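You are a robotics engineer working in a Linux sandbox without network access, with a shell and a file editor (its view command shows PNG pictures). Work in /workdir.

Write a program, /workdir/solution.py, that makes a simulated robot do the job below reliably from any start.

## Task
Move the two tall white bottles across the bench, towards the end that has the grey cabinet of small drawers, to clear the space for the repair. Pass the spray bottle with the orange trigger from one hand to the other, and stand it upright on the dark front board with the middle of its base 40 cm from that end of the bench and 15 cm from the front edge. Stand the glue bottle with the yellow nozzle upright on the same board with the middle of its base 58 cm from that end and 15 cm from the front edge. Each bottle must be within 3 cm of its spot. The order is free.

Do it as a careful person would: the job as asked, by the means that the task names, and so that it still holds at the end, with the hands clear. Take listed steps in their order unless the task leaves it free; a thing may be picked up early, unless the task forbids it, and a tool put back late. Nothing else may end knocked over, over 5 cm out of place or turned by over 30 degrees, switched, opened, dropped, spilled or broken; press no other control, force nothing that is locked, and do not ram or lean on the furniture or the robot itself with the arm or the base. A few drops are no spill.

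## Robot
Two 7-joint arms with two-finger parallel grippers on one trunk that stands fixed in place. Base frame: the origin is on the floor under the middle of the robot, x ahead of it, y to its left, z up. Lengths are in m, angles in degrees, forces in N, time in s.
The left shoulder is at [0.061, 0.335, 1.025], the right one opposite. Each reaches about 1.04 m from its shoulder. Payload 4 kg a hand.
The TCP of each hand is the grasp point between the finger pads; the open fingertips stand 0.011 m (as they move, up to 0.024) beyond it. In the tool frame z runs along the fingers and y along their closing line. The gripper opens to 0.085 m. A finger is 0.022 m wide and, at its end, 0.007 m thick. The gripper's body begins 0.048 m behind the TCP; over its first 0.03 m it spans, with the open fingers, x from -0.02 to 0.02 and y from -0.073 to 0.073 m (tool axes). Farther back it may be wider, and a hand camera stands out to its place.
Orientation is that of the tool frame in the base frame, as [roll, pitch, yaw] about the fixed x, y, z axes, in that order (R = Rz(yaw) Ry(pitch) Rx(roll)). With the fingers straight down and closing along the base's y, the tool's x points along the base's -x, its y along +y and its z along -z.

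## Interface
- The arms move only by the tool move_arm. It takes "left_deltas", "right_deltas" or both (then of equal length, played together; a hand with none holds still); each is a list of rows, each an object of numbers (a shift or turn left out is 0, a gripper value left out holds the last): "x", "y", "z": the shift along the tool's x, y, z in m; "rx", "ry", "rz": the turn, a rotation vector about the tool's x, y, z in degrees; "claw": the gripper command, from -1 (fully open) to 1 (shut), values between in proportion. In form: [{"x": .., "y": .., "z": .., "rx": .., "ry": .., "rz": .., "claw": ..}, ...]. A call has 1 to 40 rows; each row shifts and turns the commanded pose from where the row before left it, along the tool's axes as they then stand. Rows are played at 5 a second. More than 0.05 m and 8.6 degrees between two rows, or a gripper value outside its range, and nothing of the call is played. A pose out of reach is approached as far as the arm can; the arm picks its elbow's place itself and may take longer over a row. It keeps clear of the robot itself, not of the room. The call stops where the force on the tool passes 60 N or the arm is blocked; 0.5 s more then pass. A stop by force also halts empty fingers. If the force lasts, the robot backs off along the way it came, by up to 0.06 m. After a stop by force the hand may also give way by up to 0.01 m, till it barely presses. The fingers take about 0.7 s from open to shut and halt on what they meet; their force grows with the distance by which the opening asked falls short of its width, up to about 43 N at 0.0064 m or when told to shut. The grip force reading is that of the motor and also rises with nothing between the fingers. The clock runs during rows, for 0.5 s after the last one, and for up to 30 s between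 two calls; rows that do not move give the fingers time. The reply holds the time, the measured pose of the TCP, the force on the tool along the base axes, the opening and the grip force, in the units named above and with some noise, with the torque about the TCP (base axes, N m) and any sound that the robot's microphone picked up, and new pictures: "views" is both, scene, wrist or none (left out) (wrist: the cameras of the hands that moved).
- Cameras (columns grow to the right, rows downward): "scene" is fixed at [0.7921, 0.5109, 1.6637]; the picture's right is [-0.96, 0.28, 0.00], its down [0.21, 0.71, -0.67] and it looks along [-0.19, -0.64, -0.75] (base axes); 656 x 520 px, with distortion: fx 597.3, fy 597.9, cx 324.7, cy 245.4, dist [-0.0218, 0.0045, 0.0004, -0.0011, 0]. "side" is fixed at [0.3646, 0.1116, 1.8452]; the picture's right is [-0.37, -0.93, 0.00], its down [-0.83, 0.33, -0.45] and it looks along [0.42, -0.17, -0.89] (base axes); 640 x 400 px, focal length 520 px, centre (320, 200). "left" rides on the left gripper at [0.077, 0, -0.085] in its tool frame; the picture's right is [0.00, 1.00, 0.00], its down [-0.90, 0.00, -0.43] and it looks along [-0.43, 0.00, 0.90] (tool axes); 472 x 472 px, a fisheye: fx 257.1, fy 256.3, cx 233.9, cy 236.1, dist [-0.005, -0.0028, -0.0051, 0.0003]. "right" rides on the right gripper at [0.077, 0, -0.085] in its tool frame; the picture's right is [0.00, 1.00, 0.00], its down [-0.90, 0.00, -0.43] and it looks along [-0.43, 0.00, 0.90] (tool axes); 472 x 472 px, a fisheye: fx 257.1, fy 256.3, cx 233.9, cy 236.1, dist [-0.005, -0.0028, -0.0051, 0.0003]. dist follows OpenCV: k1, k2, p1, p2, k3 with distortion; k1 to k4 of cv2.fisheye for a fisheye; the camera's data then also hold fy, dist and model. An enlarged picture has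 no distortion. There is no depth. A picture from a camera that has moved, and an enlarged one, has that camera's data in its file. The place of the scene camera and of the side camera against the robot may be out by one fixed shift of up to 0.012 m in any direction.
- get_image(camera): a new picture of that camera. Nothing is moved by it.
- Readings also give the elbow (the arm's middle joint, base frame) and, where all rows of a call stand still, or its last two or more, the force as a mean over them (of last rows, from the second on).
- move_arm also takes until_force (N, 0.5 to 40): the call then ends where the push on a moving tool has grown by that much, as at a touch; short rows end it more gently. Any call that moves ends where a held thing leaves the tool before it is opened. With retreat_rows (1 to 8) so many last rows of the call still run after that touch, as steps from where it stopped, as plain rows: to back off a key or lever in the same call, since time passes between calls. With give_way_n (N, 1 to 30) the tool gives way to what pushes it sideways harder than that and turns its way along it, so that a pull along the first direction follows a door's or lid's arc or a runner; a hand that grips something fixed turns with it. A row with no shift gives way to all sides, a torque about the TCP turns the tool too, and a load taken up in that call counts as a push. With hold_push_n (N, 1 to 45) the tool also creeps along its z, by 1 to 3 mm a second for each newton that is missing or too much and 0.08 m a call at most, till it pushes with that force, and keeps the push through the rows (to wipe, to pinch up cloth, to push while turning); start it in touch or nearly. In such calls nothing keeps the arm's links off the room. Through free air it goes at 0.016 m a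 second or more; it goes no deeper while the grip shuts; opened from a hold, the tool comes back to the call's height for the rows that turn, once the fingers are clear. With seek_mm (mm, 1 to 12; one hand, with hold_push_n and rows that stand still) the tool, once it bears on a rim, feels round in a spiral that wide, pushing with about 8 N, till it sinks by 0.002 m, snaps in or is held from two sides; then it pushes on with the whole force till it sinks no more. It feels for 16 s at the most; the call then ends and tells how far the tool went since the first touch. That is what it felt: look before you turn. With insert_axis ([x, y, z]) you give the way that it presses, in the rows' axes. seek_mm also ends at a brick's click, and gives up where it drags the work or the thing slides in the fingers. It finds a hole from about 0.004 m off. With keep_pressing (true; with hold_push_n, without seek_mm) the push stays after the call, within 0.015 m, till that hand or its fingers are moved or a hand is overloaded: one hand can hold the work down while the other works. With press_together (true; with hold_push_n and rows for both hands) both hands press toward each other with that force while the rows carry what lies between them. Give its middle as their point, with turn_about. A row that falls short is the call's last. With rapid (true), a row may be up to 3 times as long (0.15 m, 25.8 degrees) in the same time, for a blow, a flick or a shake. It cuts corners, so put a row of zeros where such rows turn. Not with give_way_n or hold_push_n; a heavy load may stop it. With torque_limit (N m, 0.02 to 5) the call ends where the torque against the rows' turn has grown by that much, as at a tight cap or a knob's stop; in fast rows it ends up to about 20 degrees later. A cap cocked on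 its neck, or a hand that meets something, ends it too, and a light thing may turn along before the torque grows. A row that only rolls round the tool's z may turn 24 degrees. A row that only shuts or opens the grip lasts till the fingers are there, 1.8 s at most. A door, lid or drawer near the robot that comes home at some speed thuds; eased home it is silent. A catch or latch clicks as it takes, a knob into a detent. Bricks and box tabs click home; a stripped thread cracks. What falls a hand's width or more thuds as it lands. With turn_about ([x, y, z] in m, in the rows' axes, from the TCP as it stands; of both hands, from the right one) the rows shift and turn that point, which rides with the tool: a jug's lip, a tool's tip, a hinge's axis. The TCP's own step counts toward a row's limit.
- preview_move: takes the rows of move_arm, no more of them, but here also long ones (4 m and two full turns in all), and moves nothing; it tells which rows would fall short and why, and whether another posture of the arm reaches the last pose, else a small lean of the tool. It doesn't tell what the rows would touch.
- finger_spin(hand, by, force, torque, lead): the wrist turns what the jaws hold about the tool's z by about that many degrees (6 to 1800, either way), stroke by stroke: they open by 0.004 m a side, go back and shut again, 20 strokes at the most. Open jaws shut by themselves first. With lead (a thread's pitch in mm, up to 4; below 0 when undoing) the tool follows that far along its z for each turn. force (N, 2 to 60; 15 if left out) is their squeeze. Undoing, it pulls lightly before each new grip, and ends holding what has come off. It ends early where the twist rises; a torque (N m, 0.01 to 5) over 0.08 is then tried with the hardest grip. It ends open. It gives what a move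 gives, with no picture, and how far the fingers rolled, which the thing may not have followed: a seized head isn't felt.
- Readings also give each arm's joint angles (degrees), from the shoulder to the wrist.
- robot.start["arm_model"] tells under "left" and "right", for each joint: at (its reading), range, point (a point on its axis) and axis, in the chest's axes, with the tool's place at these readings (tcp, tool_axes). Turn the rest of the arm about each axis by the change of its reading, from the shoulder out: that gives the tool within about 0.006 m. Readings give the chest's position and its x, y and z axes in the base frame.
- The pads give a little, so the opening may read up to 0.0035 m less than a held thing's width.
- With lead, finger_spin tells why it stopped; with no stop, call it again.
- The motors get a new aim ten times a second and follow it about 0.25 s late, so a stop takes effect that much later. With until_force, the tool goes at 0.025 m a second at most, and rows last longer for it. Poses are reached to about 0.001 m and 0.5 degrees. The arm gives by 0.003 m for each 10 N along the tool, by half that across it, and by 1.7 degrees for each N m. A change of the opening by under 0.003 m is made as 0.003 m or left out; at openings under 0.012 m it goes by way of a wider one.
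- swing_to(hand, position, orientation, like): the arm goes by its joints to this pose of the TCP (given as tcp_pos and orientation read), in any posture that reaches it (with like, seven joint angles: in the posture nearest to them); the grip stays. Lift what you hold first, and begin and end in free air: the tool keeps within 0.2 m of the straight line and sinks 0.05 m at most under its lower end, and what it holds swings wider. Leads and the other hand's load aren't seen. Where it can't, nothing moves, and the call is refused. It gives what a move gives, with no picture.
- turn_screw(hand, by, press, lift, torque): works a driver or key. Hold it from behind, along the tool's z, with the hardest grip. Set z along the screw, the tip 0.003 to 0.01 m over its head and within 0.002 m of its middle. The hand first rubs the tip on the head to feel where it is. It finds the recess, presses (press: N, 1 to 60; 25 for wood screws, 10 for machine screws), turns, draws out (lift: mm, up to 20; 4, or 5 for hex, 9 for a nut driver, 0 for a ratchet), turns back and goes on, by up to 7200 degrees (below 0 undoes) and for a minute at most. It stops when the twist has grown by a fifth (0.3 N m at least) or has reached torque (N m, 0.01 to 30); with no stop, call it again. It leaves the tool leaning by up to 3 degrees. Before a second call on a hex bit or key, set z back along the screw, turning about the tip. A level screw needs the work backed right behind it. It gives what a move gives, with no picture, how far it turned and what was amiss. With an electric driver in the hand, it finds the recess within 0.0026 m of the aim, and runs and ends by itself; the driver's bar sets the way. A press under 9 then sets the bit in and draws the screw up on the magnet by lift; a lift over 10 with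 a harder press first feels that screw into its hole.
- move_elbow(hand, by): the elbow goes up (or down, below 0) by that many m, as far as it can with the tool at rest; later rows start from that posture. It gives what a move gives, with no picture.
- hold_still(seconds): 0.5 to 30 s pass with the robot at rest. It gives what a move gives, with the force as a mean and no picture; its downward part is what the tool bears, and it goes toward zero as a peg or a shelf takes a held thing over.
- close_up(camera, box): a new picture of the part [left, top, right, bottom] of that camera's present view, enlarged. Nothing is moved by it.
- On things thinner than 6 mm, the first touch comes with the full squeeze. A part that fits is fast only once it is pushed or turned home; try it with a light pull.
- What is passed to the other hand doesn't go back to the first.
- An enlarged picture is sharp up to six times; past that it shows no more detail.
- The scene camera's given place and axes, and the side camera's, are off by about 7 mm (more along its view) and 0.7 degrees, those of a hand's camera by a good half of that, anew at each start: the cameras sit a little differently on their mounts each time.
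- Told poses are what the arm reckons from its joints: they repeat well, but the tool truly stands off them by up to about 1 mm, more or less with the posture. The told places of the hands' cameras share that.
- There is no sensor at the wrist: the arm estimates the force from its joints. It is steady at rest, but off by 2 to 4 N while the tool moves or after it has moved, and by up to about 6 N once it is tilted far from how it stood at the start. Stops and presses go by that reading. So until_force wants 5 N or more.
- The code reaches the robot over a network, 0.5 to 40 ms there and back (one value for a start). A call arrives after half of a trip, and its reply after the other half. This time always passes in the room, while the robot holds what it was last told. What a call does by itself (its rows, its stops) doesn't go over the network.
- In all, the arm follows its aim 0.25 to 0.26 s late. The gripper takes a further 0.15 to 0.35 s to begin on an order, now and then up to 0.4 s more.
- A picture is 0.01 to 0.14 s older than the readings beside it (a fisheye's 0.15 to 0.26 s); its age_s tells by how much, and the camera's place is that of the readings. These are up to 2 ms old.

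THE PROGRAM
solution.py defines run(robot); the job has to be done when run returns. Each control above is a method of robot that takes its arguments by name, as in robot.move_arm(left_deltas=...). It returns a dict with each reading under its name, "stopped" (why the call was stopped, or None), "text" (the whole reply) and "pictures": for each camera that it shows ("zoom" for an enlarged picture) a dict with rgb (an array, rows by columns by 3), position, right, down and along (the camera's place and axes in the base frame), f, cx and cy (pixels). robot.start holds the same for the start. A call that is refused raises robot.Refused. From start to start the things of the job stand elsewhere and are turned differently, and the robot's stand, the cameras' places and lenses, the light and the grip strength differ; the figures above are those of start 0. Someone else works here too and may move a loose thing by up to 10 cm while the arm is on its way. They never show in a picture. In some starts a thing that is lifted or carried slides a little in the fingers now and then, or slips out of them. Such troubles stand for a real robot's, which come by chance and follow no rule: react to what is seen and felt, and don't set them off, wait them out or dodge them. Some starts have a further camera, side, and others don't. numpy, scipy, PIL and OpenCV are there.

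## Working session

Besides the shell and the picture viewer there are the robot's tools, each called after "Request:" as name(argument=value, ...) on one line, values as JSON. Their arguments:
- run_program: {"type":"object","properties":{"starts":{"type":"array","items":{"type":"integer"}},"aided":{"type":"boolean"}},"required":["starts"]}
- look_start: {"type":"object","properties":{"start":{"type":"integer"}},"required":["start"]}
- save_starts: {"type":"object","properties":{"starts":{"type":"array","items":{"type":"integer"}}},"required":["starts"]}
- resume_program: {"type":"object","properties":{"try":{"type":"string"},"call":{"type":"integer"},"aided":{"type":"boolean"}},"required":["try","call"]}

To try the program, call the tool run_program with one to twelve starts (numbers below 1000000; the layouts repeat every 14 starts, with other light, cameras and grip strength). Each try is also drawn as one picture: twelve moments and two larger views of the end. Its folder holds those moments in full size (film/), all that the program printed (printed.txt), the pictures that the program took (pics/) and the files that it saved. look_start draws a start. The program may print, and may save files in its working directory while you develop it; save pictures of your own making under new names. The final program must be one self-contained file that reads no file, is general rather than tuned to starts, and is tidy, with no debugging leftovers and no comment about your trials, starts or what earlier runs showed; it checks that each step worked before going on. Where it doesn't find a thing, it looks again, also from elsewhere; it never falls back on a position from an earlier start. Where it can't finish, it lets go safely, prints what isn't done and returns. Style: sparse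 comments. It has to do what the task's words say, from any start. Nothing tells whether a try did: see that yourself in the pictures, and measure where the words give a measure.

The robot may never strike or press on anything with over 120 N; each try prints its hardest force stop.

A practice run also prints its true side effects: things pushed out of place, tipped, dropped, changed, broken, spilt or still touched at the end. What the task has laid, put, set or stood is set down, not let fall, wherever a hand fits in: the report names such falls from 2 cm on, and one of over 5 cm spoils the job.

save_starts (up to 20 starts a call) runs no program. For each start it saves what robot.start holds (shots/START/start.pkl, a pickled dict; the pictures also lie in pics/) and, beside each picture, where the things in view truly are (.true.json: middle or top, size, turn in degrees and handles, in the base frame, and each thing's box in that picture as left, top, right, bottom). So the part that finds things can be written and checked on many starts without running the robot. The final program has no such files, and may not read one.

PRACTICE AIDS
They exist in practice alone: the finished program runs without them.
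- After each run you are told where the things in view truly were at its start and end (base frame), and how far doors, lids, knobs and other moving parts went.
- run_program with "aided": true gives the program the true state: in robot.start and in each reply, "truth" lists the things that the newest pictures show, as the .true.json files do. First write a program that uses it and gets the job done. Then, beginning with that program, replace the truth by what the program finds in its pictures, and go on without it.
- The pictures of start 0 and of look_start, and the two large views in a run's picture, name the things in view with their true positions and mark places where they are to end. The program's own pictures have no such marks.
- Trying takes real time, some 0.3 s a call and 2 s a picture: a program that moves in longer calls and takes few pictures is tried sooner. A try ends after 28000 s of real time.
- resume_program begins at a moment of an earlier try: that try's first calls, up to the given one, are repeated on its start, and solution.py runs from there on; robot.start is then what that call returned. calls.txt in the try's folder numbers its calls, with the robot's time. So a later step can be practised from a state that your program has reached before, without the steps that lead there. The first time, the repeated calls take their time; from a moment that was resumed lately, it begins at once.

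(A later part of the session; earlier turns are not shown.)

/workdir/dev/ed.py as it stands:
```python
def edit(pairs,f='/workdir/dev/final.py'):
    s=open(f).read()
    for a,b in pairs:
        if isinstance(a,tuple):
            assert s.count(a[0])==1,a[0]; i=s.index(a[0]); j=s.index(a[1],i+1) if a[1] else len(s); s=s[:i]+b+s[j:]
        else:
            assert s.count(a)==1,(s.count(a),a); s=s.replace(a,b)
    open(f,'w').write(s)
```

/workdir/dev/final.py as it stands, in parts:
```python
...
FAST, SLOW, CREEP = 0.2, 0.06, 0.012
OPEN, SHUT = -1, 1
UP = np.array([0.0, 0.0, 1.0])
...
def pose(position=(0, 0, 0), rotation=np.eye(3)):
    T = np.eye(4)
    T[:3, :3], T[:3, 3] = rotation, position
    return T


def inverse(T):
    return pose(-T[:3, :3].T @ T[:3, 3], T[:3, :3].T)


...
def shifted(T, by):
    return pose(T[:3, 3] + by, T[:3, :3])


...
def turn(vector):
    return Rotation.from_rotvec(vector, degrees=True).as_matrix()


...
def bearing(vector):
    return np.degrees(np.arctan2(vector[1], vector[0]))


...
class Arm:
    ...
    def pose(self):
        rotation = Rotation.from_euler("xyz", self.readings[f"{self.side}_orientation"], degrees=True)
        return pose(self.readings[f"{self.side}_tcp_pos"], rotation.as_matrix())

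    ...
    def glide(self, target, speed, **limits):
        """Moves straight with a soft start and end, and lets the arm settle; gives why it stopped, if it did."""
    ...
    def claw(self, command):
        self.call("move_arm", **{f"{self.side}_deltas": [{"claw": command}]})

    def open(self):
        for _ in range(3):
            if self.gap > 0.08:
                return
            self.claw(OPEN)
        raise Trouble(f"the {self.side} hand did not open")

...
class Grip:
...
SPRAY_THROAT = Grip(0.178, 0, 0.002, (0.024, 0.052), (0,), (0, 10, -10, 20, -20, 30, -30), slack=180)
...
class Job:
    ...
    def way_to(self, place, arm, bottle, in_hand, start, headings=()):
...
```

```bash
cd /workdir; grep -v preview runs/020_start208/log.txt | cut -c1-230 | sed -n 1,110p
```

```text
>> find_bench
1.1 L move_ [0.341 0.159 1.22 ] 90 90 F [0.8, 0.1, -1.4] gap 0.0851 0.0 [ 28   4  -4  71   0 106 149] 
2.2 R move_ [ 0.324 -0.56   1.241] -45 90 F [0.7, -1.1, -0.6] gap 0.0851 0.1 [ -20    7   26   63   -3  110 -135] 
9.0 L swing [0.6   0.551 1.22 ] 0 70 F [-0.8, -1.0, -0.2] gap 0.0851 0.0 [-22  27  11  42 -16  93  28] 
18.4 R swing [ 0.6  -0.45  1.24] 10 65 F [-0.2, 0.0, 0.8] gap 0.0851 0.0 [-29  20 -16  52  -5  86  24] 
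BENCH [0.594 0.73  0.85 ] -0.05 [0.59 0.73 0.85] [array([ 3. , -3.2, -4.4]), array([ 2.1, -1.8, -4.6])]
>> survey
22.5 L move_ [0.56 0.42 1.17] -45 22 F [0.8, -0.7, -1.8] gap 0.0851 0.0 [-49  19  -5  97 -69  79 114] 
25.4 R move_ [ 0.56  -0.46   1.201] 38 22 F [2.1, -0.9, -0.3] gap 0.0851 0.0 [-78  21 -40  94 -60  67 103] 
      OBS4 spra seen - [0.8] [ 0.733 -0.253  0.85 ] yaw -89 tilt 0.0 ERR [ 2. -0. -0.] 1 ttilt 0 foot 0.85 2.4s
      OBS4 glue seen - [0.79] [ 0.736 -0.115  0.85 ] yaw 74 tilt 0.0 ERR [1. 1. 0.] -1 ttilt 0 foot 0.85 2.4s
>> let_go
>> survey
      OBS6 spra seen - [0.82] [ 0.732 -0.254  0.85 ] yaw -89 tilt 0.0 ERR [ 1. -1. -0.] 1 ttilt 0 foot 0.85 0.5s
      OBS6 glue seen - [0.79] [ 0.736 -0.115  0.85 ] yaw 73 tilt 0.0 ERR [1. 1. 0.] -2 ttilt 0 foot 0.85 0.5s
>> make_handier spray bottle
>> fetch spray bottle   
>> close_on right spray bottle  
31.9 R move_ [ 0.59  -0.309  1.028] 21 0 F [2.0, -0.7, 1.6] gap 0.0851 0.0 [ -10   41   15  143 -138   99  175] 
      OBS8 spra seen - [0.85] [ 0.732 -0.256  0.85 ] yaw -89 tilt 0.0 ERR [ 1. -3. -0.] 1 ttilt 0 foot 0.85 0.4s
      OBS8 glue seen - [0.8] [ 0.737 -0.116  0.85 ] yaw 74 tilt 0.0 ERR [ 2. -0.  0.] -1 ttilt 0 foot 0.85 0.4s
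33.8 R move_ [ 0.661 -0.283  1.028] 21 0 F [0.3, -1.3, 1.5] gap 0.0851 0.0 [   0   42   15  132 -148   90  168] 
      OBS10 spra seen - [0.84] [ 0.732 -0.254  0.85 ] yaw -90 tilt 0.0 ERR [ 1. -1. -0.] 0 ttilt 0 foot 0.85 0.4s
      OBS10 glue seen - [0.78] [ 0.736 -0.114  0.85 ] yaw 75 tilt 0.0 ERR [1. 2. 0.] -0 ttilt 0 foot 0.85 0.4s
35.8 R move_ [ 0.729 -0.255  1.029] 21 0 F [0.6, -1.8, 1.0] gap 0.0851 0.0 [   4   44   14  120 -153   79  164] 
      OBS12 spra seen - [0.82] [ 0.731 -0.254  0.85 ] yaw -90 tilt 0.0 ERR [-0. -1. -1.] -0 ttilt 0 foot 0.85 0.5s
      OBS12 glue seen - [0.7] [ 0.736 -0.114  0.85 ] yaw 75 tilt 0.0 ERR [1. 2. 0.] -0 ttilt 0 foot 0.85 0.5s
38.0 R move_ [ 0.729 -0.256  1.028] 21 0 F [0.9, -2.3, 0.7] gap 0.0392 40.5 [   4   44   14  120 -153   79  164] 
39.3 R move_ [ 0.729 -0.255  1.052] 21 0 F [2.2, -0.9, -8.3] gap 0.0389 41.3 [   5   40   14  120 -152   76  162] 
      OBS14 spra seen right [0.81] [ 0.733 -0.253  0.874] yaw -91 tilt 0.5 rel [-0.    -0.     0.003] ERR [ 1. -1. -1.] -1 ttilt 0 foot 0.874 0.7s
      OBS14 glue seen - [0.67] [ 0.736 -0.114  0.85 ] yaw 75 tilt 0.0 ERR [1. 2. 0.] -0 ttilt 0 foot 0.85 0.7s
>> carry spray bottle 
41.5 R move_ [ 0.73  -0.257  1.052] 36 0 F [1.9, 0.0, -8.2] gap 0.0389 40.8 [  -4   44   15  110 -129   80  152] 
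      OBS16 spra seen right [0.8] [ 0.735 -0.255  0.873] yaw -76 tilt 0.8 rel [-0.001  0.001  0.003] ERR [ 2. -3. -0.] -0 ttilt 1 foot 0.873 0.8s
      OBS16 glue seen - [0.71] [ 0.736 -0.114  0.85 ] yaw 75 tilt 0.0 ERR [1. 2. 0.] -0 ttilt 0 foot 0.85 0.8s
44.3 R move_ [ 0.73  -0.257  1.053] 51 0 F [1.6, -0.3, -8.0] gap 0.0384 40.3 [ -10   49   16   95 -112   87  141] 
      OBS18 spra seen right [0.8] [ 0.735 -0.256  0.874] yaw -62 tilt 1.0 rel [-0.001  0.     0.003] ERR [ 3. -2. -0.] -1 ttilt 0 foot 0.874 0.7s
      OBS18 glue seen - [0.66] [ 0.736 -0.114  0.85 ] yaw 75 tilt 0.0 ERR [1. 2. 0.] -0 ttilt 0 foot 0.85 0.8s
>> set_down spray bottle 
46.4 R move_ [ 0.729 -0.255  1.04 ] 51 0 F [1.6, -1.1, -7.3] gap 0.0384 40.3 [ -10   50   15   96 -112   88  143] 
49.1 R move_ [ 0.728 -0.255  1.029] 51 0 F [0.9, -0.9, -1.7] gap 0.0384 40.8 [ -10   51   15   96 -112   88  144] stopped in row 10 (right hand): the force on the tool changed by as much as was asked; the
      OBS20 spra seen right [0.79] [ 0.734 -0.253  0.85 ] yaw -62 tilt 1.1 rel [-0.001  0.     0.003] ERR [ 3. -2. -0.] -1 ttilt 0 foot 0.85 0.7s
      OBS20 glue seen - [0.75] [ 0.736 -0.115  0.85 ] yaw 75 tilt 0.0 ERR [1. 1. 0.] -0 ttilt 0 foot 0.85 0.7s
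51.8 R move_ [ 0.728 -0.255  1.029] 51 0 F [1.4, -1.6, -0.1] gap 0.0851 0.0 [ -10   51   15   96 -112   88  145] 
54.8 R move_ [ 0.653 -0.349  1.028] 51 0 F [1.4, -0.6, 0.1] gap 0.0851 0.1 [ -21   50   19  102 -102   99  148] 
      OBS22 spra seen - [0.85] [ 0.729 -0.253  0.85 ] yaw -60 tilt 0.0 ERR [ 1. -2. -0.] 1 ttilt 0 foot 0.85 0.5s
      OBS22 glue seen - [0.78] [ 0.736 -0.115  0.85 ] yaw 75 tilt 0.0 ERR [1. 1. 0.] -0 ttilt 0 foot 0.85 0.5s
H True
>> let_go
>> survey
57.6 R move_ [ 0.56  -0.461  1.2  ] 38 22 F [2.3, 0.6, -0.1] gap 0.0851 0.0 [-22  18  35  96 -78  90 111] 
      OBS24 spra seen - [0.83] [ 0.729 -0.253  0.85 ] yaw -60 tilt 0.0 ERR [ 1. -2. -0.] 1 ttilt 0 foot 0.85 0.5s
      OBS24 glue seen - [0.78] [ 0.736 -0.115  0.85 ] yaw 75 tilt 0.0 ERR [1. 1. 0.] -0 ttilt 0 foot 0.85 0.5s
>> make_handier spray bottle
>> fetch spray bottle   
>> close_on right spray bottle  
60.8 R move_ [ 0.587 -0.307  1.028] 21 0 F [2.1, -0.1, 0.6] gap 0.0851 0.1 [  -7   42   19  144 -138  102  174] 
      OBS26 spra seen - [0.85] [ 0.731 -0.253  0.85 ] yaw -60 tilt 0.0 ERR [ 3. -2. -0.] 1 ttilt 0 foot 0.85 0.4s
      OBS26 glue seen - [0.77] [ 0.736 -0.115  0.85 ] yaw 75 tilt 0.0 ERR [1. 1. 0.] -0 ttilt 0 foot 0.85 0.4s
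63.0 R move_ [ 0.659 -0.28   1.029] 21 0 F [1.1, -0.7, -0.2] gap 0.0851 0.0 [   0   42   16  132 -148   90  167] 
      OBS28 spra seen - [0.85] [ 0.73  -0.253  0.85 ] yaw -59 tilt 0.0 ERR [ 2. -2. -0.] 2 ttilt 0 foot 0.85 0.4s
      OBS28 glue seen - [0.77] [ 0.736 -0.115  0.85 ] yaw 75 tilt 0.0 ERR [1. 1. 0.] -0 ttilt 0 foot 0.85 0.4s
65.0 R move_ [ 0.728 -0.254  1.027] 21 0 F [0.9, -0.7, 0.2] gap 0.0851 0.0 [   4   44   14  120 -153   80  164] 
      OBS30 spra seen - [0.82] [ 0.728 -0.253  0.85 ] yaw -61 tilt 0.0 ERR [ 0. -2. -1.] -0 ttilt 0 foot 0.85 0.5s
      OBS30 glue seen - [0.72] [ 0.736 -0.115  0.85 ] yaw 75 tilt 0.0 ERR [1. 1. 0.] -0 ttilt 0 foot 0.85 0.5s
67.0 R move_ [ 0.727 -0.254  1.028] 21 0 F [0.5, -1.7, 0.0] gap 0.0395 40.8 [   4   44   14  120 -153   80  164] 
68.3 R move_ [ 0.728 -0.255  1.053] 21 0 F [1.9, -0.1, -8.6] gap 0.0395 40.8 [   5   40   14  120 -152   76  162] 
      OBS32 spra seen right [0.85] [ 0.733 -0.249  0.874] yaw -59 tilt 1.6 rel [-0.    -0.001  0.003] ERR [ 2. -0. -0.] 2 ttilt 0 foot 0.874 0.7s
      OBS32 glue seen - [0.69] [ 0.736 -0.115  0.85 ] yaw 75 tilt 0.0 ERR [1. 1. 0.] -0 ttilt 0 foot 0.85 0.7s
>> carry spray bottle 
71.1 R move_ [ 0.73  -0.258  1.053] 36 0 F [1.9, -1.1, -8.8] gap 0.0392 40.3 [  -4   44   16  110 -129   81  152] 
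      OBS34 spra seen right [0.81] [ 0.734 -0.257  0.875] yaw -45 tilt 0.8 rel [-0.001  0.001  0.002] ERR [ 2. -2.  0.] 1 ttilt 1 foot 0.874 0.7s
      OBS34 glue seen - [0.71] [ 0.736 -0.115  0.85 ] yaw 75 tilt 0.0 ERR [1. 1. 0.] -0 ttilt 0 foot 0.85 0.7s
73.1 R move_ [ 0.732 -0.261  1.052] 51 0 F [1.4, -1.0, -7.1] gap 0.0389 40.8 [ -10   49   16   94 -112   88  141] 
      OBS36 spra seen right [0.82] [ 0.734 -0.261  0.873] yaw -30 tilt 0.5 rel [-0.001  0.     0.001] ERR [ 2. -2. -0.] 1 ttilt 0 foot 0.873 0.7s
      OBS36 glue seen - [0.68] [ 0.736 -0.115  0.85 ] yaw 75 tilt 0.0 ERR [1. 1. 0.] -0 ttilt 0 foot 0.85 0.7s
>> set_down spray bottle 
75.4 R move_ [ 0.73  -0.253  1.038] 51 0 F [2.3, -2.2, -8.6] gap 0.0389 40.4 [  -9   50   16   95 -113   88  143] 
78.3 R move_ [ 0.731 -0.253  1.029] 51 0 F [2.5, -0.6, -2.3] gap 0.0389 40.2 [  -9   52   16   95 -113   89  144] stopped in row 10 (right hand): the force on the tool changed by as much as was asked; the
      OBS38 spra seen right [0.81] [ 0.733 -0.252  0.85 ] yaw -30 tilt 0.4 rel [-0.001  0.     0.001] ERR [ 2. -2. -0.] 1 ttilt 0 foot 0.85 0.7s
      OBS38 glue seen - [0.67] [ 0.736 -0.115  0.85 ] yaw 75 tilt 0.0 ERR [1. 1. 0.] -0 ttilt 0 foot 0.85 0.7s
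80.9 R move_ [ 0.731 -0.253  1.029] 51 0 F [1.5, -0.5, 0.6] gap 0.0851 0.0 [ -10   52   16   95 -113   89  144] 
83.7 R move_ [ 0.656 -0.346  1.028] 51 0 F [2.0, -0.9, -0.1] gap 0.0851 0.0 [ -20   50   19  101 -102   99  148] 
      OBS40 spra seen - [0.84] [ 0.733 -0.25   0.85 ] yaw -29 tilt 0.0 ERR [ 2. -1. -0.] 2 ttilt 0 foot 0.85 0.5s
      OBS40 glue seen - [0.81] [ 0.736 -0.115  0.85 ] yaw 75 tilt 0.0 ERR [1. 1. 0.] -0 ttilt 0 foot 0.85 0.5s
H True
>> let_go
>> survey
86.7 R move_ [ 0.559 -0.46   1.2  ] 38 22 F [1.5, 0.1, -1.7] gap 0.0851 0.1 [-22  18  36  96 -78  90 112] 
      OBS42 spra seen - [0.82] [ 0.733 -0.25   0.85 ] yaw -29 tilt 0.0 ERR [ 2. -1. -0.] 2 ttilt 0 foot 0.85 0.5s
      OBS42 glue seen - [0.78] [ 0.736 -0.115  0.85 ] yaw 75 tilt 0.0 ERR [1. 1. 0.] -0 ttilt 0 foot 0.85 0.5s
HARNESS DONE
>> let_go
>> survey
      OBS44 spra seen - [0.81] [ 0.734 -0.25   0.85 ] yaw -30 tilt 0.0 ERR [ 3. -1. -0.] 1 ttilt 0 foot 0.85 2.3s
      OBS44 glue seen - [0.8] [ 0.736 -0.115  0.85 ] yaw 74 tilt 0.0 ERR [1. 1. 0.] -1 ttilt 0 foot 0.85 2.3s
>> fetch spray bottle   
>> fetch glue bottle   
>> close_on left glue bottle  
94.0 L move_ [0.702 0.025 0.966] -76 20 F [0.1, -2.5, -2.5] gap 0.0851 0.1 [ -8  55 -19  78 -73  54 125] 
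      OBS46 spra seen - [0.8] [ 0.734 -0.25   0.85 ] yaw -31 tilt 0.0 ERR [ 3. -1. -0.] 0 ttilt 0 foot 0.85 0.4s
      OBS46 glue seen - [0.85] [ 0.737 -0.116  0.85 ] yaw 77 tilt 0.0 ERR [ 2. -0.  0.] 2 ttilt 0 foot 0.85 0.4s
96.2 L move_ [ 0.719 -0.046  0.94 ] -76 20 F [-0.7, -2.6, -3.3] gap 0.0851 0.1 [ -1  60 -20  72 -74  49 124] 
      OBS48 spra seen - [0.84] [ 0.734 -0.25   0.85 ] yaw -31 tilt 0.0 ERR [ 3. -1. -1.] -0 ttilt 0 foot 0.85 0.4s
      OBS48 glue seen - [0.84] [ 0.736 -0.116  0.85 ] yaw 77 tilt 0.0 ERR [ 1. -0.  0.] 2 ttilt 0 foot 0.85 0.4s
98.1 L move_ [ 0.736 -0.113  0.915] -76 20 F [1.5, -1.8, -2.7] gap 0.0851 0.0 [  6  66 -19  63 -75  46 121] 
      OBS50 spra seen - [0.86] [ 0.734 -0.25   0.85 ] yaw -31 tilt 0.0 ERR [ 3. -1. -1.] -0 ttilt 0 foot 0.85 0.4s
      OBS50 glue seen - [0.77] [ 0.736 -0.117  0.85 ] yaw 78 tilt 0.0 ERR [ 1. -1. -0.] 3 ttilt 0 foot 0.85 0.4s
100.5 L move_ [ 0.735 -0.113  0.915] -76 20 F [1.5, -1.8, -2.8] gap 0.0487 36.9 [  6  65 -19  63 -75  45 121] 
101.8 L move_ [ 0.735 -0.113  0.94 ] -76 20 F [1.6, -1.4, -5.7] gap 0.0487 37.1 [  7  63 -18  63 -74  46 118] 
```

View /workdir/runs/020_start208/film.png

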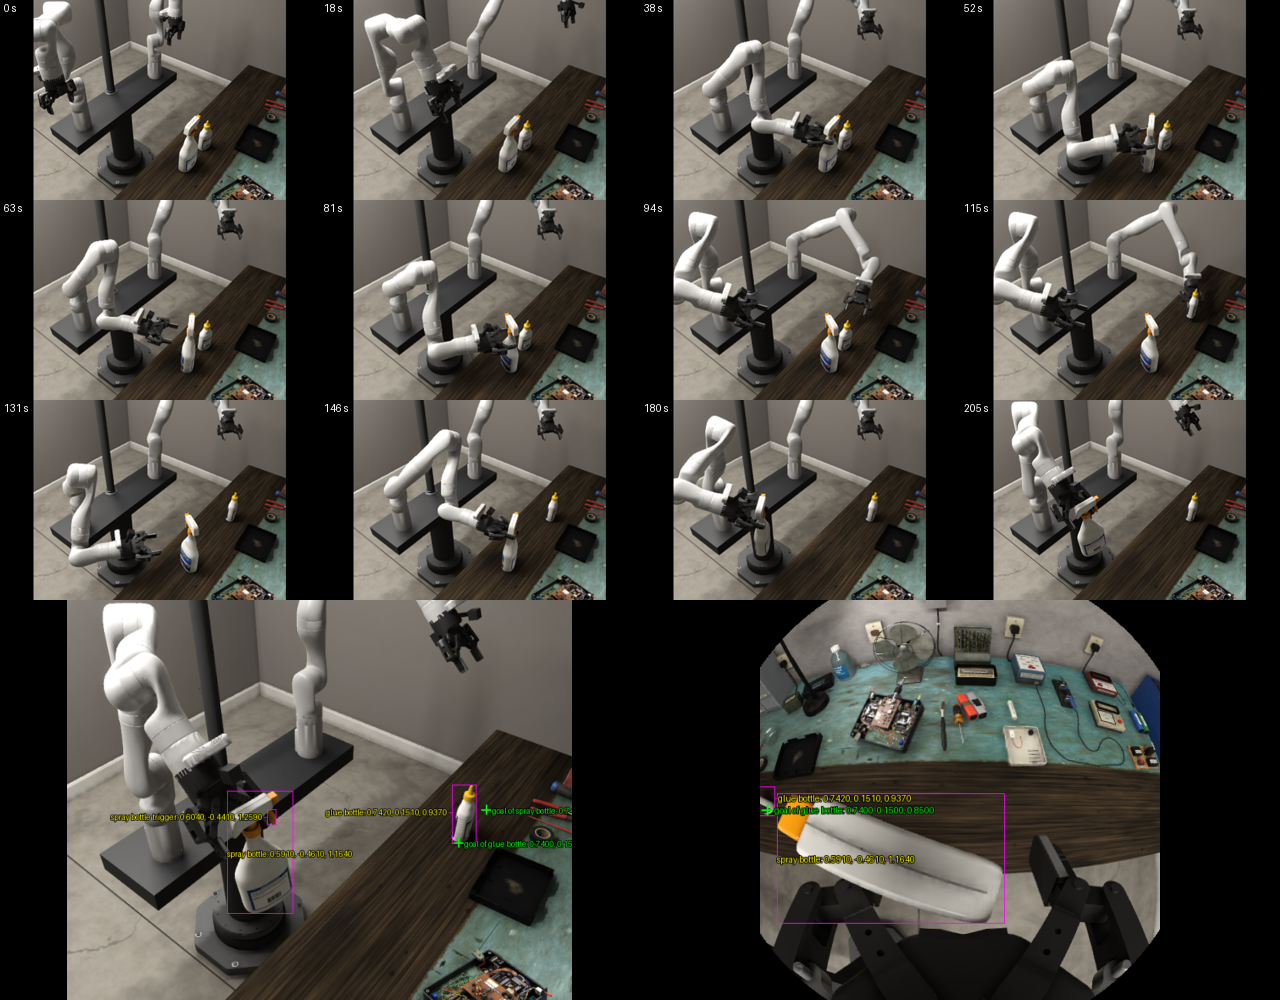

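```bash
cd /workdir; grep -v preview runs/020_start208/log.txt | grep -v "OBS.* glue" | cut -c1-230 | awk '/^12[5-9]\.|^13[0-9]\./{p=1} p' | head -70; echo; echo ==== 207;  grep -v "OBS.* glue" runs/020_start207/log.txt | cut -c1-200 | awk '/HARNESS DONE/{p=1} p' | grep -v " move_" | uniq | head -50
```

```text
127.9 L move_ [0.56 0.42 1.17] -45 22 F [0.3, -1.6, -3.0] gap 0.0851 0.0 [-52  19 -10  97 -68  77 113] 
      OBS68 spra seen - [0.8] [ 0.735 -0.249  0.85 ] yaw -31 tilt 0.0 ERR [ 4. -0. -0.] 0 ttilt 0 foot 0.85 0.5s
>> fetch spray bottle   
>> make_handier spray bottle
>> fetch spray bottle   
>> close_on right spray bottle  
130.8 R move_ [ 0.639 -0.368  1.027] 50 0 F [1.8, -1.7, 0.2] gap 0.0851 0.1 [ -23   50   20  102 -100  101  150] 
      OBS70 spra seen - [0.82] [ 0.735 -0.249  0.85 ] yaw -31 tilt 0.0 ERR [ 4. -0. -0.] 0 ttilt 0 foot 0.85 0.4s
133.7 R move_ [ 0.685 -0.31   1.029] 51 0 F [0.6, -1.3, -0.8] gap 0.0851 0.1 [ -17   50   16  100 -107   94  147] 
      OBS72 spra seen - [0.83] [ 0.733 -0.251  0.85 ] yaw -28 tilt 0.0 ERR [ 2. -2. -0.] 3 ttilt 0 foot 0.85 0.4s
135.6 R move_ [ 0.732 -0.252  1.028] 51 0 F [1.6, -1.0, 0.1] gap 0.0851 0.1 [ -10   52   14   95 -112   87  145] 
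      OBS74 spra seen - [0.8] [ 0.733 -0.251  0.85 ] yaw -31 tilt 0.0 ERR [ 2. -2. -1.] -0 ttilt 0 foot 0.85 0.5s
138.4 R move_ [ 0.732 -0.252  1.028] 51 0 F [1.7, -1.0, 0.7] gap 0.0395 40.5 [ -10   52   14   95 -112   87  145] 
139.7 R move_ [ 0.732 -0.252  1.053] 51 0 F [1.7, -0.8, -10.1] gap 0.0395 40.1 [ -10   49   15   95 -112   86  142] 
      OBS76 spra seen right [0.81] [ 0.734 -0.252  0.875] yaw -31 tilt 0.5 rel [0.    0.    0.001] ERR [ 3. -3. -1.] 0 ttilt 0 foot 0.874 0.7s
>> carry spray bottle 
141.9 R move_ [ 0.731 -0.25   1.052] 31 0 F [1.0, -0.7, -8.1] gap 0.0392 38.4 [  -2   42   13  114 -136   77  156] 
      OBS78 spra seen right [0.83] [ 0.734 -0.247  0.874] yaw -49 tilt 0.7 rel [-0.     0.     0.002] ERR [ 1. -1. -1.] 2 ttilt 0 foot 0.873 0.7s
144.2 R move_ [ 0.733 -0.249  1.053] 12 0 F [1.9, 0.5, -7.9] gap 0.0384 35.1 [  17   40   20  122 -170   73  164] 
      OBS80 spra seen right [0.81] [ 0.737 -0.245  0.873] yaw -69 tilt 1.2 rel [-0.001 -0.001  0.002] ERR [ 2. -1. -0.] 1 ttilt 0 foot 0.873 0.7s
146.5 R move_ [ 0.733 -0.248  1.053] 12 0 F [2.9, -0.4, -7.4] gap 0.0291 41.3 [  33   46   44  123 -170   76  147] stopped in row 1 (right hand): the held thing left the tool; the commanded pose is now the
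Setback: the right hand did not arrive: stopped in row 1 (right hand): the held thing left the tool; the commanded pose is now the measured one.
>> let_go
      OBS82 spra seen right [0.82] [ 0.736 -0.247  0.856] yaw -69 tilt 0.5 rel [-0.019 -0.     0.002] ERR [ 1. -1. -0.] 1 ttilt 0 foot 0.856 0.7s
>> set_down spray bottle 
148.3 R move_ [ 0.733 -0.249  1.053] 11 0 F [2.0, 0.4, -7.0] gap 0.0291 40.9 [  33   46   44  123 -170   76  147] 
150.7 R move_ [ 0.733 -0.249  1.047] 11 0 F [2.6, -0.4, -0.9] gap 0.0291 41.0 [  33   47   43  123 -170   77  147] stopped in row 7 (right hand): the force on the tool changed by as much as was asked; the 
      OBS84 spra seen right [0.8] [ 0.736 -0.246  0.85 ] yaw -68 tilt 0.6 rel [-0.019 -0.     0.002] ERR [ 1. -1. -0.] 2 ttilt 0 foot 0.85 0.7s
153.3 R move_ [ 0.733 -0.249  1.048] 11 0 F [2.2, -1.6, 1.4] gap 0.0848 0.0 [  33   48   43  123 -170   77  147] 
155.7 R move_ [ 0.615 -0.272  1.047] 11 0 F [2.7, 1.1, -3.0] gap 0.0848 0.1 [  32   45   46  145 -166   97  150] 
      OBS86 spra UNSEEN - [0.0, 0.19, 0.03, 0.02, 0.02, 0.02, 0.01] [ 0.736 -0.246  0.85 ] yaw -68 tilt 0.6 ERR [115.  10.   3.] 31 ttilt 26 foot 0.847 10.4s
>> survey
168.8 R move_ [ 0.561 -0.46   1.198] 38 22 F [1.6, -0.4, -8.2] gap 0.0848 0.0 [ -4  25  64  97 -86 102 114] 
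      OBS88 spra UNSEEN - [0.0, 0.11, 0.08, 0.03, 0.06, 0.03, 0.06] [ 0.736 -0.246  0.85 ] yaw -68 tilt 0.6 ERR [ 214.  192. -125.] -9 ttilt 9 foot 0.968 10.8s
183.1 L move_ [0.6   0.099 1.249] -35 45 F [0.5, -0.4, -1.9] gap 0.0851 0.1 [  8   9 -10  77 -14  52  22] 
186.6 R move_ [ 0.6   -0.149  1.251] 20 45 F [0.8, -1.6, -7.8] gap 0.0843 0.0 [43  5 29 80 -7 51  8] 
      OBS90 spra UNSEEN - [0.0, 0.07, 0.02, 0.24, 0.05, 0.06, 0.13] [ 0.736 -0.246  0.85 ] yaw -68 tilt 0.6 ERR [ 159. -130. -184.] 19 ttilt 8 foot 1.027 10.7s
200.0 L move_ [0.6   0.351 1.249] -1 45 F [1.0, -0.2, -1.4] gap 0.0851 0.1 [-2  1  2 85 -5 49  6] 
203.6 R move_ [ 0.6   -0.501  1.246] 0 45 F [1.1, 1.6, -7.7] gap 0.0843 0.1 [ 10   8  46  80 -34  59  42] 
204.7 R hold_ [ 0.6   -0.5    1.246] 0 45 F [1.0, 1.8, -7.6] gap 0.0843 0.0 [ 10   8  46  80 -34  59  42] 
      OBS92 spra UNSEEN - [0.01, 0.21, 0.19, 0.15, 0.16, 0.14, 0.14] [ 0.736 -0.246  0.85 ] yaw -68 tilt 0.6 ERR [ 145.  213. -179.] 39 ttilt 9 foot 1.021 6.7s
Not done: the spray bottle is not seen standing on its spot and has not been passed from hand to hand.
Done: the glue bottle stands on its spot.

==== 207
HARNESS DONE
>> let_go
>> survey
      OBS30 spra seen - [0.65, 0.08, 0.65, 0.65, 0.06, 0.02] [ 0.681 -0.255  0.85 ] yaw -155 tilt 0.0 ERR [-2. -4. -0.] -2 ttilt 0 foot 0.85 10.8s
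>> fetch spray bottle   
   preview right right hand would fall short: row 1, 2, 3 (row 1: joint 4 at its end (1 is at the shoulder); short by 0.155 m and 31.0 degrees; another posture of the 
   preview right right hand would fall short: row 1, 2 (row 1: joint 4 at its end (1 is at the shoulder); short by 0.134 m and 25.0 degrees; another posture of the arm
   preview right right hand would fall short: row 1, 2, 3 (row 1: joint 4 at its end (1 is at the shoulder); short by 0.107 m and 18.0 degrees; another posture of the 
   preview right right hand would fall short: row 1, 2 (row 1: joint 4 at its end (1 is at the shoulder); short by 0.074 m and 11.0 degrees; another posture of the arm
   preview right right hand would fall short: row 1, 2, 3 (row 1: joint 4 at its end (1 is at the shoulder); short by 0.155 m and 31.0 degrees; another posture of the 
   preview right right hand would fall short: row 1, 2 (row 1: joint 4 at its end (1 is at the shoulder); short by 0.134 m and 25.0 degrees; another posture of the arm
   preview right right hand would fall short: row 1, 2, 3 (row 1: joint 4 at its end (1 is at the shoulder); short by 0.107 m and 18.0 degrees; another posture of the 
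   preview right right hand would fall short: row 1, 2 (row 1: joint 4 at its end (1 is at the shoulder); short by 0.074 m and 11.0 degrees; another posture of the arm
>> fetch glue bottle   
   preview right right hand would fall short: row 1 (row 1: joint 4, 5 at its end (1 is at the shoulder); short by 0.101 m and 8.0 degrees; another posture of the arm 
>> close_on left glue bottle  
      OBS32 spra seen - [0.79] [ 0.682 -0.254  0.85 ] yaw -153 tilt 0.0 ERR [-1. -3. -0.] -0 ttilt 0 foot 0.85 0.4s
      OBS34 spra seen - [0.73] [ 0.683 -0.253  0.85 ] yaw -155 tilt 0.0 ERR [-0. -2. -0.] -2 ttilt 0 foot 0.85 0.4s
      OBS36 spra seen - [0.75] [ 0.683 -0.253  0.85 ] yaw -155 tilt 0.0 ERR [-0. -2. -0.] -2 ttilt 0 foot 0.85 0.4s
      OBS38 spra seen - [0.76] [ 0.683 -0.253  0.85 ] yaw -155 tilt 0.0 ERR [-0. -2. -0.] -2 ttilt 0 foot 0.85 0.4s
>> carry glue bottle 
      OBS40 spra seen - [0.78] [ 0.683 -0.253  0.85 ] yaw -155 tilt 0.0 ERR [-0. -2. -0.] -2 ttilt 0 foot 0.85 0.5s
      OBS42 spra seen - [0.75] [ 0.683 -0.253  0.85 ] yaw -155 tilt 0.0 ERR [-0. -2. -0.] -2 ttilt 0 foot 0.85 0.5s
      OBS44 spra seen - [0.77] [ 0.683 -0.253  0.85 ] yaw -155 tilt 0.0 ERR [-0. -2. -0.] -2 ttilt 0 foot 0.85 0.5s
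      OBS46 spra seen - [0.69] [ 0.683 -0.253  0.85 ] yaw -155 tilt 0.0 ERR [-0. -2. -0.] -2 ttilt 0 foot 0.85 0.5s
>> set_down glue bottle 
      OBS48 spra seen - [0.66] [ 0.683 -0.253  0.85 ] yaw -155 tilt 0.0 ERR [-0. -2. -0.] -2 ttilt 0 foot 0.85 0.5s
      OBS50 spra seen - [0.67] [ 0.683 -0.253  0.85 ] yaw -155 tilt 0.0 ERR [-0. -2. -0.] -2 ttilt 0 foot 0.85 0.4s
>> let_go
>> survey
      OBS52 spra seen - [0.67] [ 0.683 -0.253  0.85 ] yaw -155 tilt 0.0 ERR [-0. -2. -0.] -2 ttilt 0 foot 0.85 0.5s
>> fetch spray bottle   
   preview right right hand would fall short: row 1, 2 (row 1: joint 4 at its end (1 is at the shoulder); short by 0.156 m and 30.0 degrees; another posture of the arm
   preview right right hand would fall short: row 1, 2 (row 1: joint 4 at its end (1 is at the shoulder); short by 0.133 m and 24.0 degrees; another posture of the arm
   preview right right hand would fall short: row 1, 2, 3 (row 1: joint 4 at its end (1 is at the shoulder); short by 0.107 m and 18.0 degrees; another posture of the 
   preview right right hand would fall short: row 1, 2 (row 1: joint 4 at its end (1 is at the shoulder); short by 0.074 m and 11.0 degrees; another posture of the arm
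   preview right right hand would fall short: row 1, 2 (row 1: joint 4 at its end (1 is at the shoulder); short by 0.156 m and 30.0 degrees; another posture of the arm
   preview right right hand would fall short: row 1, 2 (row 1: joint 4 at its end (1 is at the shoulder); short by 0.133 m and 24.0 degrees; another posture of the arm
   preview right right hand would fall short: row 1, 2, 3 (row 1: joint 4 at its end (1 is at the shoulder); short by 0.107 m and 18.0 degrees; another posture of the 
   preview right right hand would fall short: row 1, 2 (row 1: joint 4 at its end (1 is at the shoulder); short by 0.074 m and 11.0 degrees; another posture of the arm
>> make_handier spray bottle
>> fetch spray bottle   
   preview right right hand would fall short: row 1, 2 (row 1: joint 4 at its end (1 is at the shoulder); short by 0.14 m and 25.0 degrees; another posture of the arm 
   preview right right hand would fall short: row 1, 2 (row 1: joint 4 at its end (1 is at the shoulder); short by 0.116 m and 18.0 degrees; another posture of the arm
   preview right right hand would fall short: row 1, 2 (row 1: joint 4 at its end (1 is at the shoulder); short by 0.085 m and 12.0 degrees; another posture of the arm
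   preview right right hand would fall short: row 1 (row 1: joint 4 at its end (1 is at the shoulder); short by 0.043 m and 5.0 degrees; another posture of the arm rea
   preview right right hand would fall short: row 1, 2 (row 1: joint 4 at its end (1 is at the shoulder); short by 0.14 m and 25.0 degrees; another posture of the arm 
   preview right right hand would fall short: row 1, 2 (row 1: joint 4 at its end (1 is at the shoulder); short by 0.116 m and 18.0 degrees; another posture of the arm
   preview right right hand would fall short: row 1, 2 (row 1: joint 4 at its end (1 is at the shoulder); short by 0.085 m and 12.0 degrees; another posture of the arm
   preview right right hand would fall short: row 1 (row 1: joint 4 at its end (1 is at the shoulder); short by 0.043 m and 5.0 degrees; another posture of the arm rea
```

```bash
cd /workdir; grep -v "OBS.* glue" runs/020_start213/log.txt | grep -v preview | cut -c1-200 | grep -B7 "Setback" | head -60
```

```text
      OBS72 spra seen - [0.7] [ 0.731 -0.198  0.85 ] yaw 151 tilt 0.0 ERR [-1.  2. -1.] -0 ttilt 0 foot 0.85 0.4s
146.9 R move_ [ 0.66  -0.228  1.029] 23 0 F [-1.5, -3.9, 1.2] gap 0.0851 0.1 [  23   47   37  133 -155   95  154] 
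      OBS74 spra seen - [0.74] [ 0.731 -0.198  0.85 ] yaw 151 tilt 0.0 ERR [-1.  2. -1.] -0 ttilt 0 foot 0.85 0.4s
148.8 R move_ [ 0.729 -0.199  1.028] 23 0 F [-2.4, -2.6, 0.5] gap 0.0851 0.0 [  26   49   36  120 -160   84  150] 
      OBS76 spra seen - [0.7] [ 0.731 -0.198  0.85 ] yaw 151 tilt 0.0 ERR [-1.  2. -1.] 0 ttilt 0 foot 0.85 0.5s
151.5 R move_ [ 0.729 -0.199  1.028] 23 0 F [-2.1, -1.7, 0.6] gap 0.0385 20.8 [  26   49   36  120 -160   84  150] 
153.2 R move_ [ 0.729 -0.2    1.048] 23 0 F [-1.3, -2.1, -7.7] gap 0.0297 19.7 [  27   46   37  120 -158   80  149] stopped in row 4 (right hand): the held thing left the tool; the commanded pose is n
Setback: the right hand did not arrive: stopped in row 4 (right hand): the held thing left the tool; the commanded pose is now the measured one.
--
169.6 R move_ [ 0.661 -0.229  1.027] 23 0 F [-2.0, -3.5, 0.2] gap 0.0851 0.1 [  21   46   34  132 -155   94  156] 
      OBS88 spra seen - [0.73] [ 0.731 -0.2    0.85 ] yaw 153 tilt 0.0 ERR [-1.  1. -1.] -0 ttilt 0 foot 0.85 0.4s
171.6 R move_ [ 0.729 -0.2    1.028] 23 0 F [-2.1, -4.0, 0.5] gap 0.0851 0.1 [  24   48   33  120 -159   82  152] 
      OBS90 spra seen - [0.69] [ 0.731 -0.199  0.85 ] yaw 152 tilt 0.0 ERR [-1.  2. -0.] -1 ttilt 0 foot 0.85 0.5s
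174.1 R move_ [ 0.729 -0.2    1.029] 23 0 F [-1.9, -3.5, 0.9] gap 0.0376 20.4 [  24   48   33  120 -159   82  152] 
176.6 R move_ [ 0.729 -0.201  1.054] 23 0 F [-0.3, -2.6, -7.4] gap 0.0293 19.9 [  25   44   34  120 -157   79  151] 
      OBS92 spra seen right [0.68] [ 0.732 -0.2    0.858] yaw 157 tilt 0.4 rel [-0.018  0.     0.002] ERR [-2.  1.  0.] -1 ttilt 0 foot 0.857 0.7s
Setback: the spray bottle has slid in the right hand.
--
      OBS140 spra seen - [0.79] [ 0.729 -0.204  0.85 ] yaw -133 tilt 0.0 ERR [-1. -2. -0.] 0 ttilt 0 foot 0.85 0.4s
254.7 R move_ [ 0.727 -0.204  1.045] 27 -4 F [-1.2, -3.6, 1.1] gap 0.0851 0.0 [  12   46   20  118 -153   85  159] 
      OBS142 spra seen - [0.73] [ 0.73  -0.202  0.85 ] yaw -132 tilt 0.0 ERR [ 0. -0. -0.] 1 ttilt 0 foot 0.85 0.5s
256.9 R move_ [ 0.727 -0.204  1.045] 27 -4 F [-1.8, -3.5, 0.7] gap 0.0297 20.3 [  12   46   20  118 -153   85  159] 
258.2 R move_ [ 0.727 -0.204  1.069] 27 -4 F [-0.6, -3.0, -8.4] gap 0.0297 21.2 [  13   42   21  118 -152   82  158] 
      OBS144 spra seen right [0.74] [ 0.73  -0.199  0.874] yaw -133 tilt 1.1 rel [-0.001  0.     0.002] ERR [-1. -1. -0.] 0 ttilt 0 foot 0.874 0.7s
>> carry spray bottle 
Setback: there is no clear way to carry the spray bottle.
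--
      OBS156 spra seen - [0.77] [ 0.73  -0.202  0.85 ] yaw -133 tilt 0.0 ERR [-1. -1. -0.] 0 ttilt 0 foot 0.85 0.5s
289.5 R move_ [ 0.728 -0.203  1.044] 27 -4 F [-2.2, -2.7, 1.7] gap 0.0851 0.0 [  11   46   20  118 -152   85  160] 
      OBS158 spra seen - [0.75] [ 0.73  -0.203  0.85 ] yaw -133 tilt 0.0 ERR [-1. -2. -0.] 0 ttilt 0 foot 0.85 0.5s
291.4 R move_ [ 0.728 -0.204  1.044] 27 -4 F [-2.3, -3.2, 1.9] gap 0.0297 21.2 [  11   46   20  118 -152   85  160] 
292.7 R move_ [ 0.728 -0.203  1.069] 28 -4 F [0.4, -2.1, -8.0] gap 0.0297 21.2 [  12   42   20  118 -151   82  158] 
      OBS160 spra seen right [0.73] [ 0.731 -0.199  0.875] yaw -133 tilt 1.0 rel [-0.    -0.     0.002] ERR [-1. -1. -0.] 0 ttilt 0 foot 0.875 0.7s
>> carry spray bottle 
Setback: there is no clear way to carry the spray bottle.
```

```bash
cd /workdir/dev && cp final.py final_v3.py && python3 - <<'E'
from ed import edit
edit([
("SPRAY_THROAT = Grip(0.178, 0, 0.002, (0.024, 0.052), (0,), (0, 10, -10, 20, -20, 30, -30), slack=180)",
 "SPRAY_THROAT = Grip(0.178, 0, 0.002, (0.024, 0.052), (0,), (0, 12, -12, 24, -24, 36, -36, 48, -48), slack=180)"),
("OPEN, SHUT = -1, 1", "OPEN, HALF_OPEN, SHUT = -1, 0, 1"),
("""                break
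        arm.open()
        bottle.holder = None
""", """                break
        too_high = inverse(bottle.in_hand)[2, 3] - bottle.grip.height - 0.004
        if bottle.grip.height == SPRAY_THROAT.height and too_high > 0:  # a finger may have got behind the trigger
            arm.claw(HALF_OPEN)
            arm.glide(shifted(arm.pose, -too_high * UP), CREEP, until_force=9)
        arm.open()
        bottle.holder = None
"""),
("    def way_to(self, place, arm, bottle, in_hand, start, headings=()):\n        for least, heading in product((0.03, 0.015), headings or arm.parking):\n            turned = pose(rotation=turn((heading - bearing(start[:, 2])) * UP)) @ start\n",
 "    def way_to(self, place, arm, bottle, in_hand, start, turns=()):\n        for least, angle in product((0.03, 0.015), turns or np.subtract(arm.parking, bearing(start[:, 2]))):\n            turned = pose(rotation=turn(angle * UP)) @ start\n"),
("        plan = partial(self.way_to, place, headings=(first + change, first + change / 2))",
 "        plan = partial(self.way_to, place, turns=(change, change / 2))"),
])
E
cd /workdir; cat dev/final.py dev/wrap.py dev/harness.py > solution.py; python3 -m py_compile solution.py && echo ok
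```

```text
ok
```

Request:
run_program(starts=[207,208,214,219], aided=true)

```text
start 207: the program ran to its end; ended at 452 s after 439 calls; force stops 0; side effects: none; picture: runs/021_start207/film.png
truly, at the start (base frame, m): spray bottle middle [0.718, -0.247, 0.985], turned -90.0 degrees; bench front board top [0.68, -0.34, 0.85], turned -90.0 degrees; glue bottle middle [0.695, -0.11, 0.937], turned 5.0 degrees
truly, at the end (base frame, m): spray bottle middle [0.691, 0.28, 0.985], turned -55.0 degrees; bench front board top [0.68, -0.34, 0.85], turned -90.0 degrees; glue bottle middle [0.69, 0.096, 0.937], turned 36.0 degrees; spray bottle trigger middle [0.67, 0.31, 1.075], turned to -0.0 degrees (shut 0.0, open 20.0); pliers middle [0.882, 0.353, 0.858], turned 10.0 degrees
truly, parts that move: spray bottle trigger turns from 0 (shut) to 20 (open) degrees: -0 at the start, -0 to -0 on the way, -0 at the end; left stick yoke turns from -28 (shut) to 28 (open) degrees: 0.4 at the start, 0.4 to 0.5 on the way, 0.5 at the end; left control stick turns from 0 (shut) to 28 (open) degrees: 0 at the start, 0 to 0 on the way, 0 at the end; right stick yoke turns from -28 (shut) to 28 (open) degrees: 0.4 at the start, 0.4 to 0.5 on the way, 0.5 at the end; right control stick turns from 0 (shut) to 28 (open) degrees: 0 at the start, 0 to 0 on the way, 0 at the end; red toggle switch turns from -14 (shut) to 14 (open) degrees: 14 at the start, 14 to 14 on the way, 14 at the end; yellow toggle switch turns from -14 (shut) to 14 (open) degrees: 14 at the start, 14 to 14 on the way, 14 at the end; aerial tip slides from 0 (shut) to 145 (open) mm: -0 at the start, -0 to -0 on the way, -0 at the end
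Setback in harness the right hand did not arrive: it fell short | Setback in harness there is no clear way to carry the spray bottle | Setback in harness there is no clear way to carry the spray bottle | Setback in harness there is no clear way to carry the spray bottle | Setback in harness there is no clear way to carry the spray bottle

start 208: the program ran to its end; ended at 247 s after 274 calls; force stops 0; side effects: none; picture: runs/021_start208/film.png
truly, at the start (base frame, m): spray bottle middle [0.731, -0.253, 0.985], turned -90.0 degrees; bench front board top [0.73, -0.29, 0.85], turned -90.0 degrees; glue bottle middle [0.735, -0.116, 0.937], turned -105.0 degrees
truly, at the end (base frame, m): spray bottle middle [0.742, 0.329, 0.985], turned -54.0 degrees; bench front board top [0.73, -0.29, 0.85], turned -90.0 degrees; glue bottle middle [0.742, 0.15, 0.937], turned -83.0 degrees; spray bottle trigger middle [0.721, 0.359, 1.075], turned to -0.0 degrees (shut 0.0, open 20.0)
truly, parts that move: spray bottle trigger turns from 0 (shut) to 20 (open) degrees: -0 at the start, -0 to -0 on the way, -0 at the end; right stick yoke turns from -28 (shut) to 28 (open) degrees: 0.4 at the start, 0.4 to 0.4 on the way, 0.4 at the end; right control stick turns from 0 (shut) to 28 (open) degrees: 0 at the start, 0 to 0 on the way, 0 at the end; red toggle switch turns from -14 (shut) to 14 (open) degrees: 14 at the start, 14 to 14 on the way, 14 at the end; left stick yoke turns from -28 (shut) to 28 (open) degrees: 0.4 at the start, 0.4 to 0.4 on the way, 0.4 at the end; left control stick turns from 0 (shut) to 28 (open) degrees: 0 at the start, 0 to 0 on the way, 0 at the end; yellow toggle switch turns from -14 (shut) to 14 (open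) degrees: 14 at the start, 14 to 14 on the way, 14 at the end; aerial tip slides from 0 (shut) to 145 (open) mm: -0 at the start, -0 to -0 on the way, -0 at the end
Setback: the right hand did not arrive: stopped in row 1 (right hand): the held thing left the tool; the commanded pose is now the measured one.

start 214: the program ran to its end; ended at 413 s after 330 calls; force stops 0; side effects: none; picture: runs/021_start214/film.png
truly, at the start (base frame, m): spray bottle middle [0.733, -0.34, 0.985], turned -90.0 degrees; bench front board top [0.73, -0.34, 0.85], turned -90.0 degrees; glue bottle middle [0.696, -0.097, 0.937], turned -137.0 degrees
truly, at the end (base frame, m): spray bottle middle [0.741, 0.277, 0.985], turned -55.0 degrees; bench front board top [0.73, -0.34, 0.85], turned -90.0 degrees; glue bottle middle [0.737, 0.096, 0.937], turned -148.0 degrees; spray bottle trigger middle [0.72, 0.306, 1.075], turned to -0.0 degrees (shut 0.0, open 20.0)
truly, parts that move: spray bottle trigger turns from 0 (shut) to 20 (open) degrees: -0 at the start, -0 to -0 on the way, -0 at the end; right stick yoke turns from -28 (shut) to 28 (open) degrees: 0.4 at the start, 0.4 to 0.5 on the way, 0.5 at the end; right control stick turns from 0 (shut) to 28 (open) degrees: 0 at the start, 0 to 0 on the way, 0 at the end; left stick yoke turns from -28 (shut) to 28 (open) degrees: 0.4 at the start, 0.4 to 0.5 on the way, 0.5 at the end; left control stick turns from 0 (shut) to 28 (open) degrees: 0 at the start, 0 to 0 on the way, 0 at the end; yellow toggle switch turns from -14 (shut) to 14 (open) degrees: 14 at the start, 14 to 14 on the way, 14 at the end; aerial tip slides from 0 (shut) to 145 (open) mm: -0 at the start, -0 to -0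 on the way, -0 at the end

start 219: the program ran to its end; ended at 947 s after 1142 calls; force stops 0; side effects: none; picture: runs/021_start219/film.png
truly, at the start (base frame, m): spray bottle middle [0.755, -0.29, 0.985], turned -90.0 degrees; bench front board top [0.73, -0.29, 0.85], turned -90.0 degrees; glue bottle middle [0.745, -0.095, 0.937], turned -113.0 degrees
truly, at the end (base frame, m): spray bottle middle [0.742, 0.329, 0.985], turned -65.0 degrees; bench front board top [0.73, -0.29, 0.85], turned -90.0 degrees; glue bottle middle [0.74, 0.146, 0.937], turned -113.0 degrees; spray bottle trigger middle [0.727, 0.362, 1.075], turned to -0.0 degrees (shut 0.0, open 20.0)
truly, parts that move: spray bottle trigger turns from 0 (shut) to 20 (open) degrees: -0 at the start, -0 to -0 on the way, -0 at the end; right stick yoke turns from -28 (shut) to 28 (open) degrees: 0.4 at the start, 0.4 to 0.5 on the way, 0.5 at the end; right control stick turns from 0 (shut) to 28 (open) degrees: 0 at the start, 0 to 0 on the way, 0 at the end; left stick yoke turns from -28 (shut) to 28 (open) degrees: 0.4 at the start, 0.4 to 0.5 on the way, 0.5 at the end; left control stick turns from 0 (shut) to 28 (open) degrees: 0 at the start, 0 to 0 on the way, 0 at the end; yellow toggle switch turns from -14 (shut) to 14 (open) degrees: 14 at the start, 14 to 14 on the way, 14 at the end; aerial tip slides from 0 (shut) to 145 (open) mm: -0 at the start, -0 to -0 on the way, -0 at the end; red toggle switch turns from -14 (shut) to 14 (open) degrees: 14 at the start, 14 to 14 on the way, 14 at the end
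Setback: there is no clear way to carry the spray bottle. | Setback: there is no clear way to carry the spray bottle. | Setback: there is no clear way to carry the spray bottle. | Setback: there is no clear way to carry the spray bottle. | Setback: there is no clear way to carry the spray bottle. | Setback: there is no clear way to carry the spray bottle. | Setback: there is no clear way to carry the spray bottle. | Setback: there is no clear way to carry the spray bottle. | Setback: there is no clear way to carry the spray bottle. | Setback: there is no clear way to carry the spray bottle. | Setback: there is no clear way to carry the spray bottle. | Setback: there is no clear way to carry the spray bottle. | Setback: there is no clear way to carry the spray bottle. | Setback: there is no clear way to carry the spray bottle. | Setback: there is no clear way to carry the spray bottle. | Setback: there is no clear way to carry the spray bottle. | Setback: there is no clear way to carry the spray bottle. | Setback: there is no clear way to carry the spray bottle.
```

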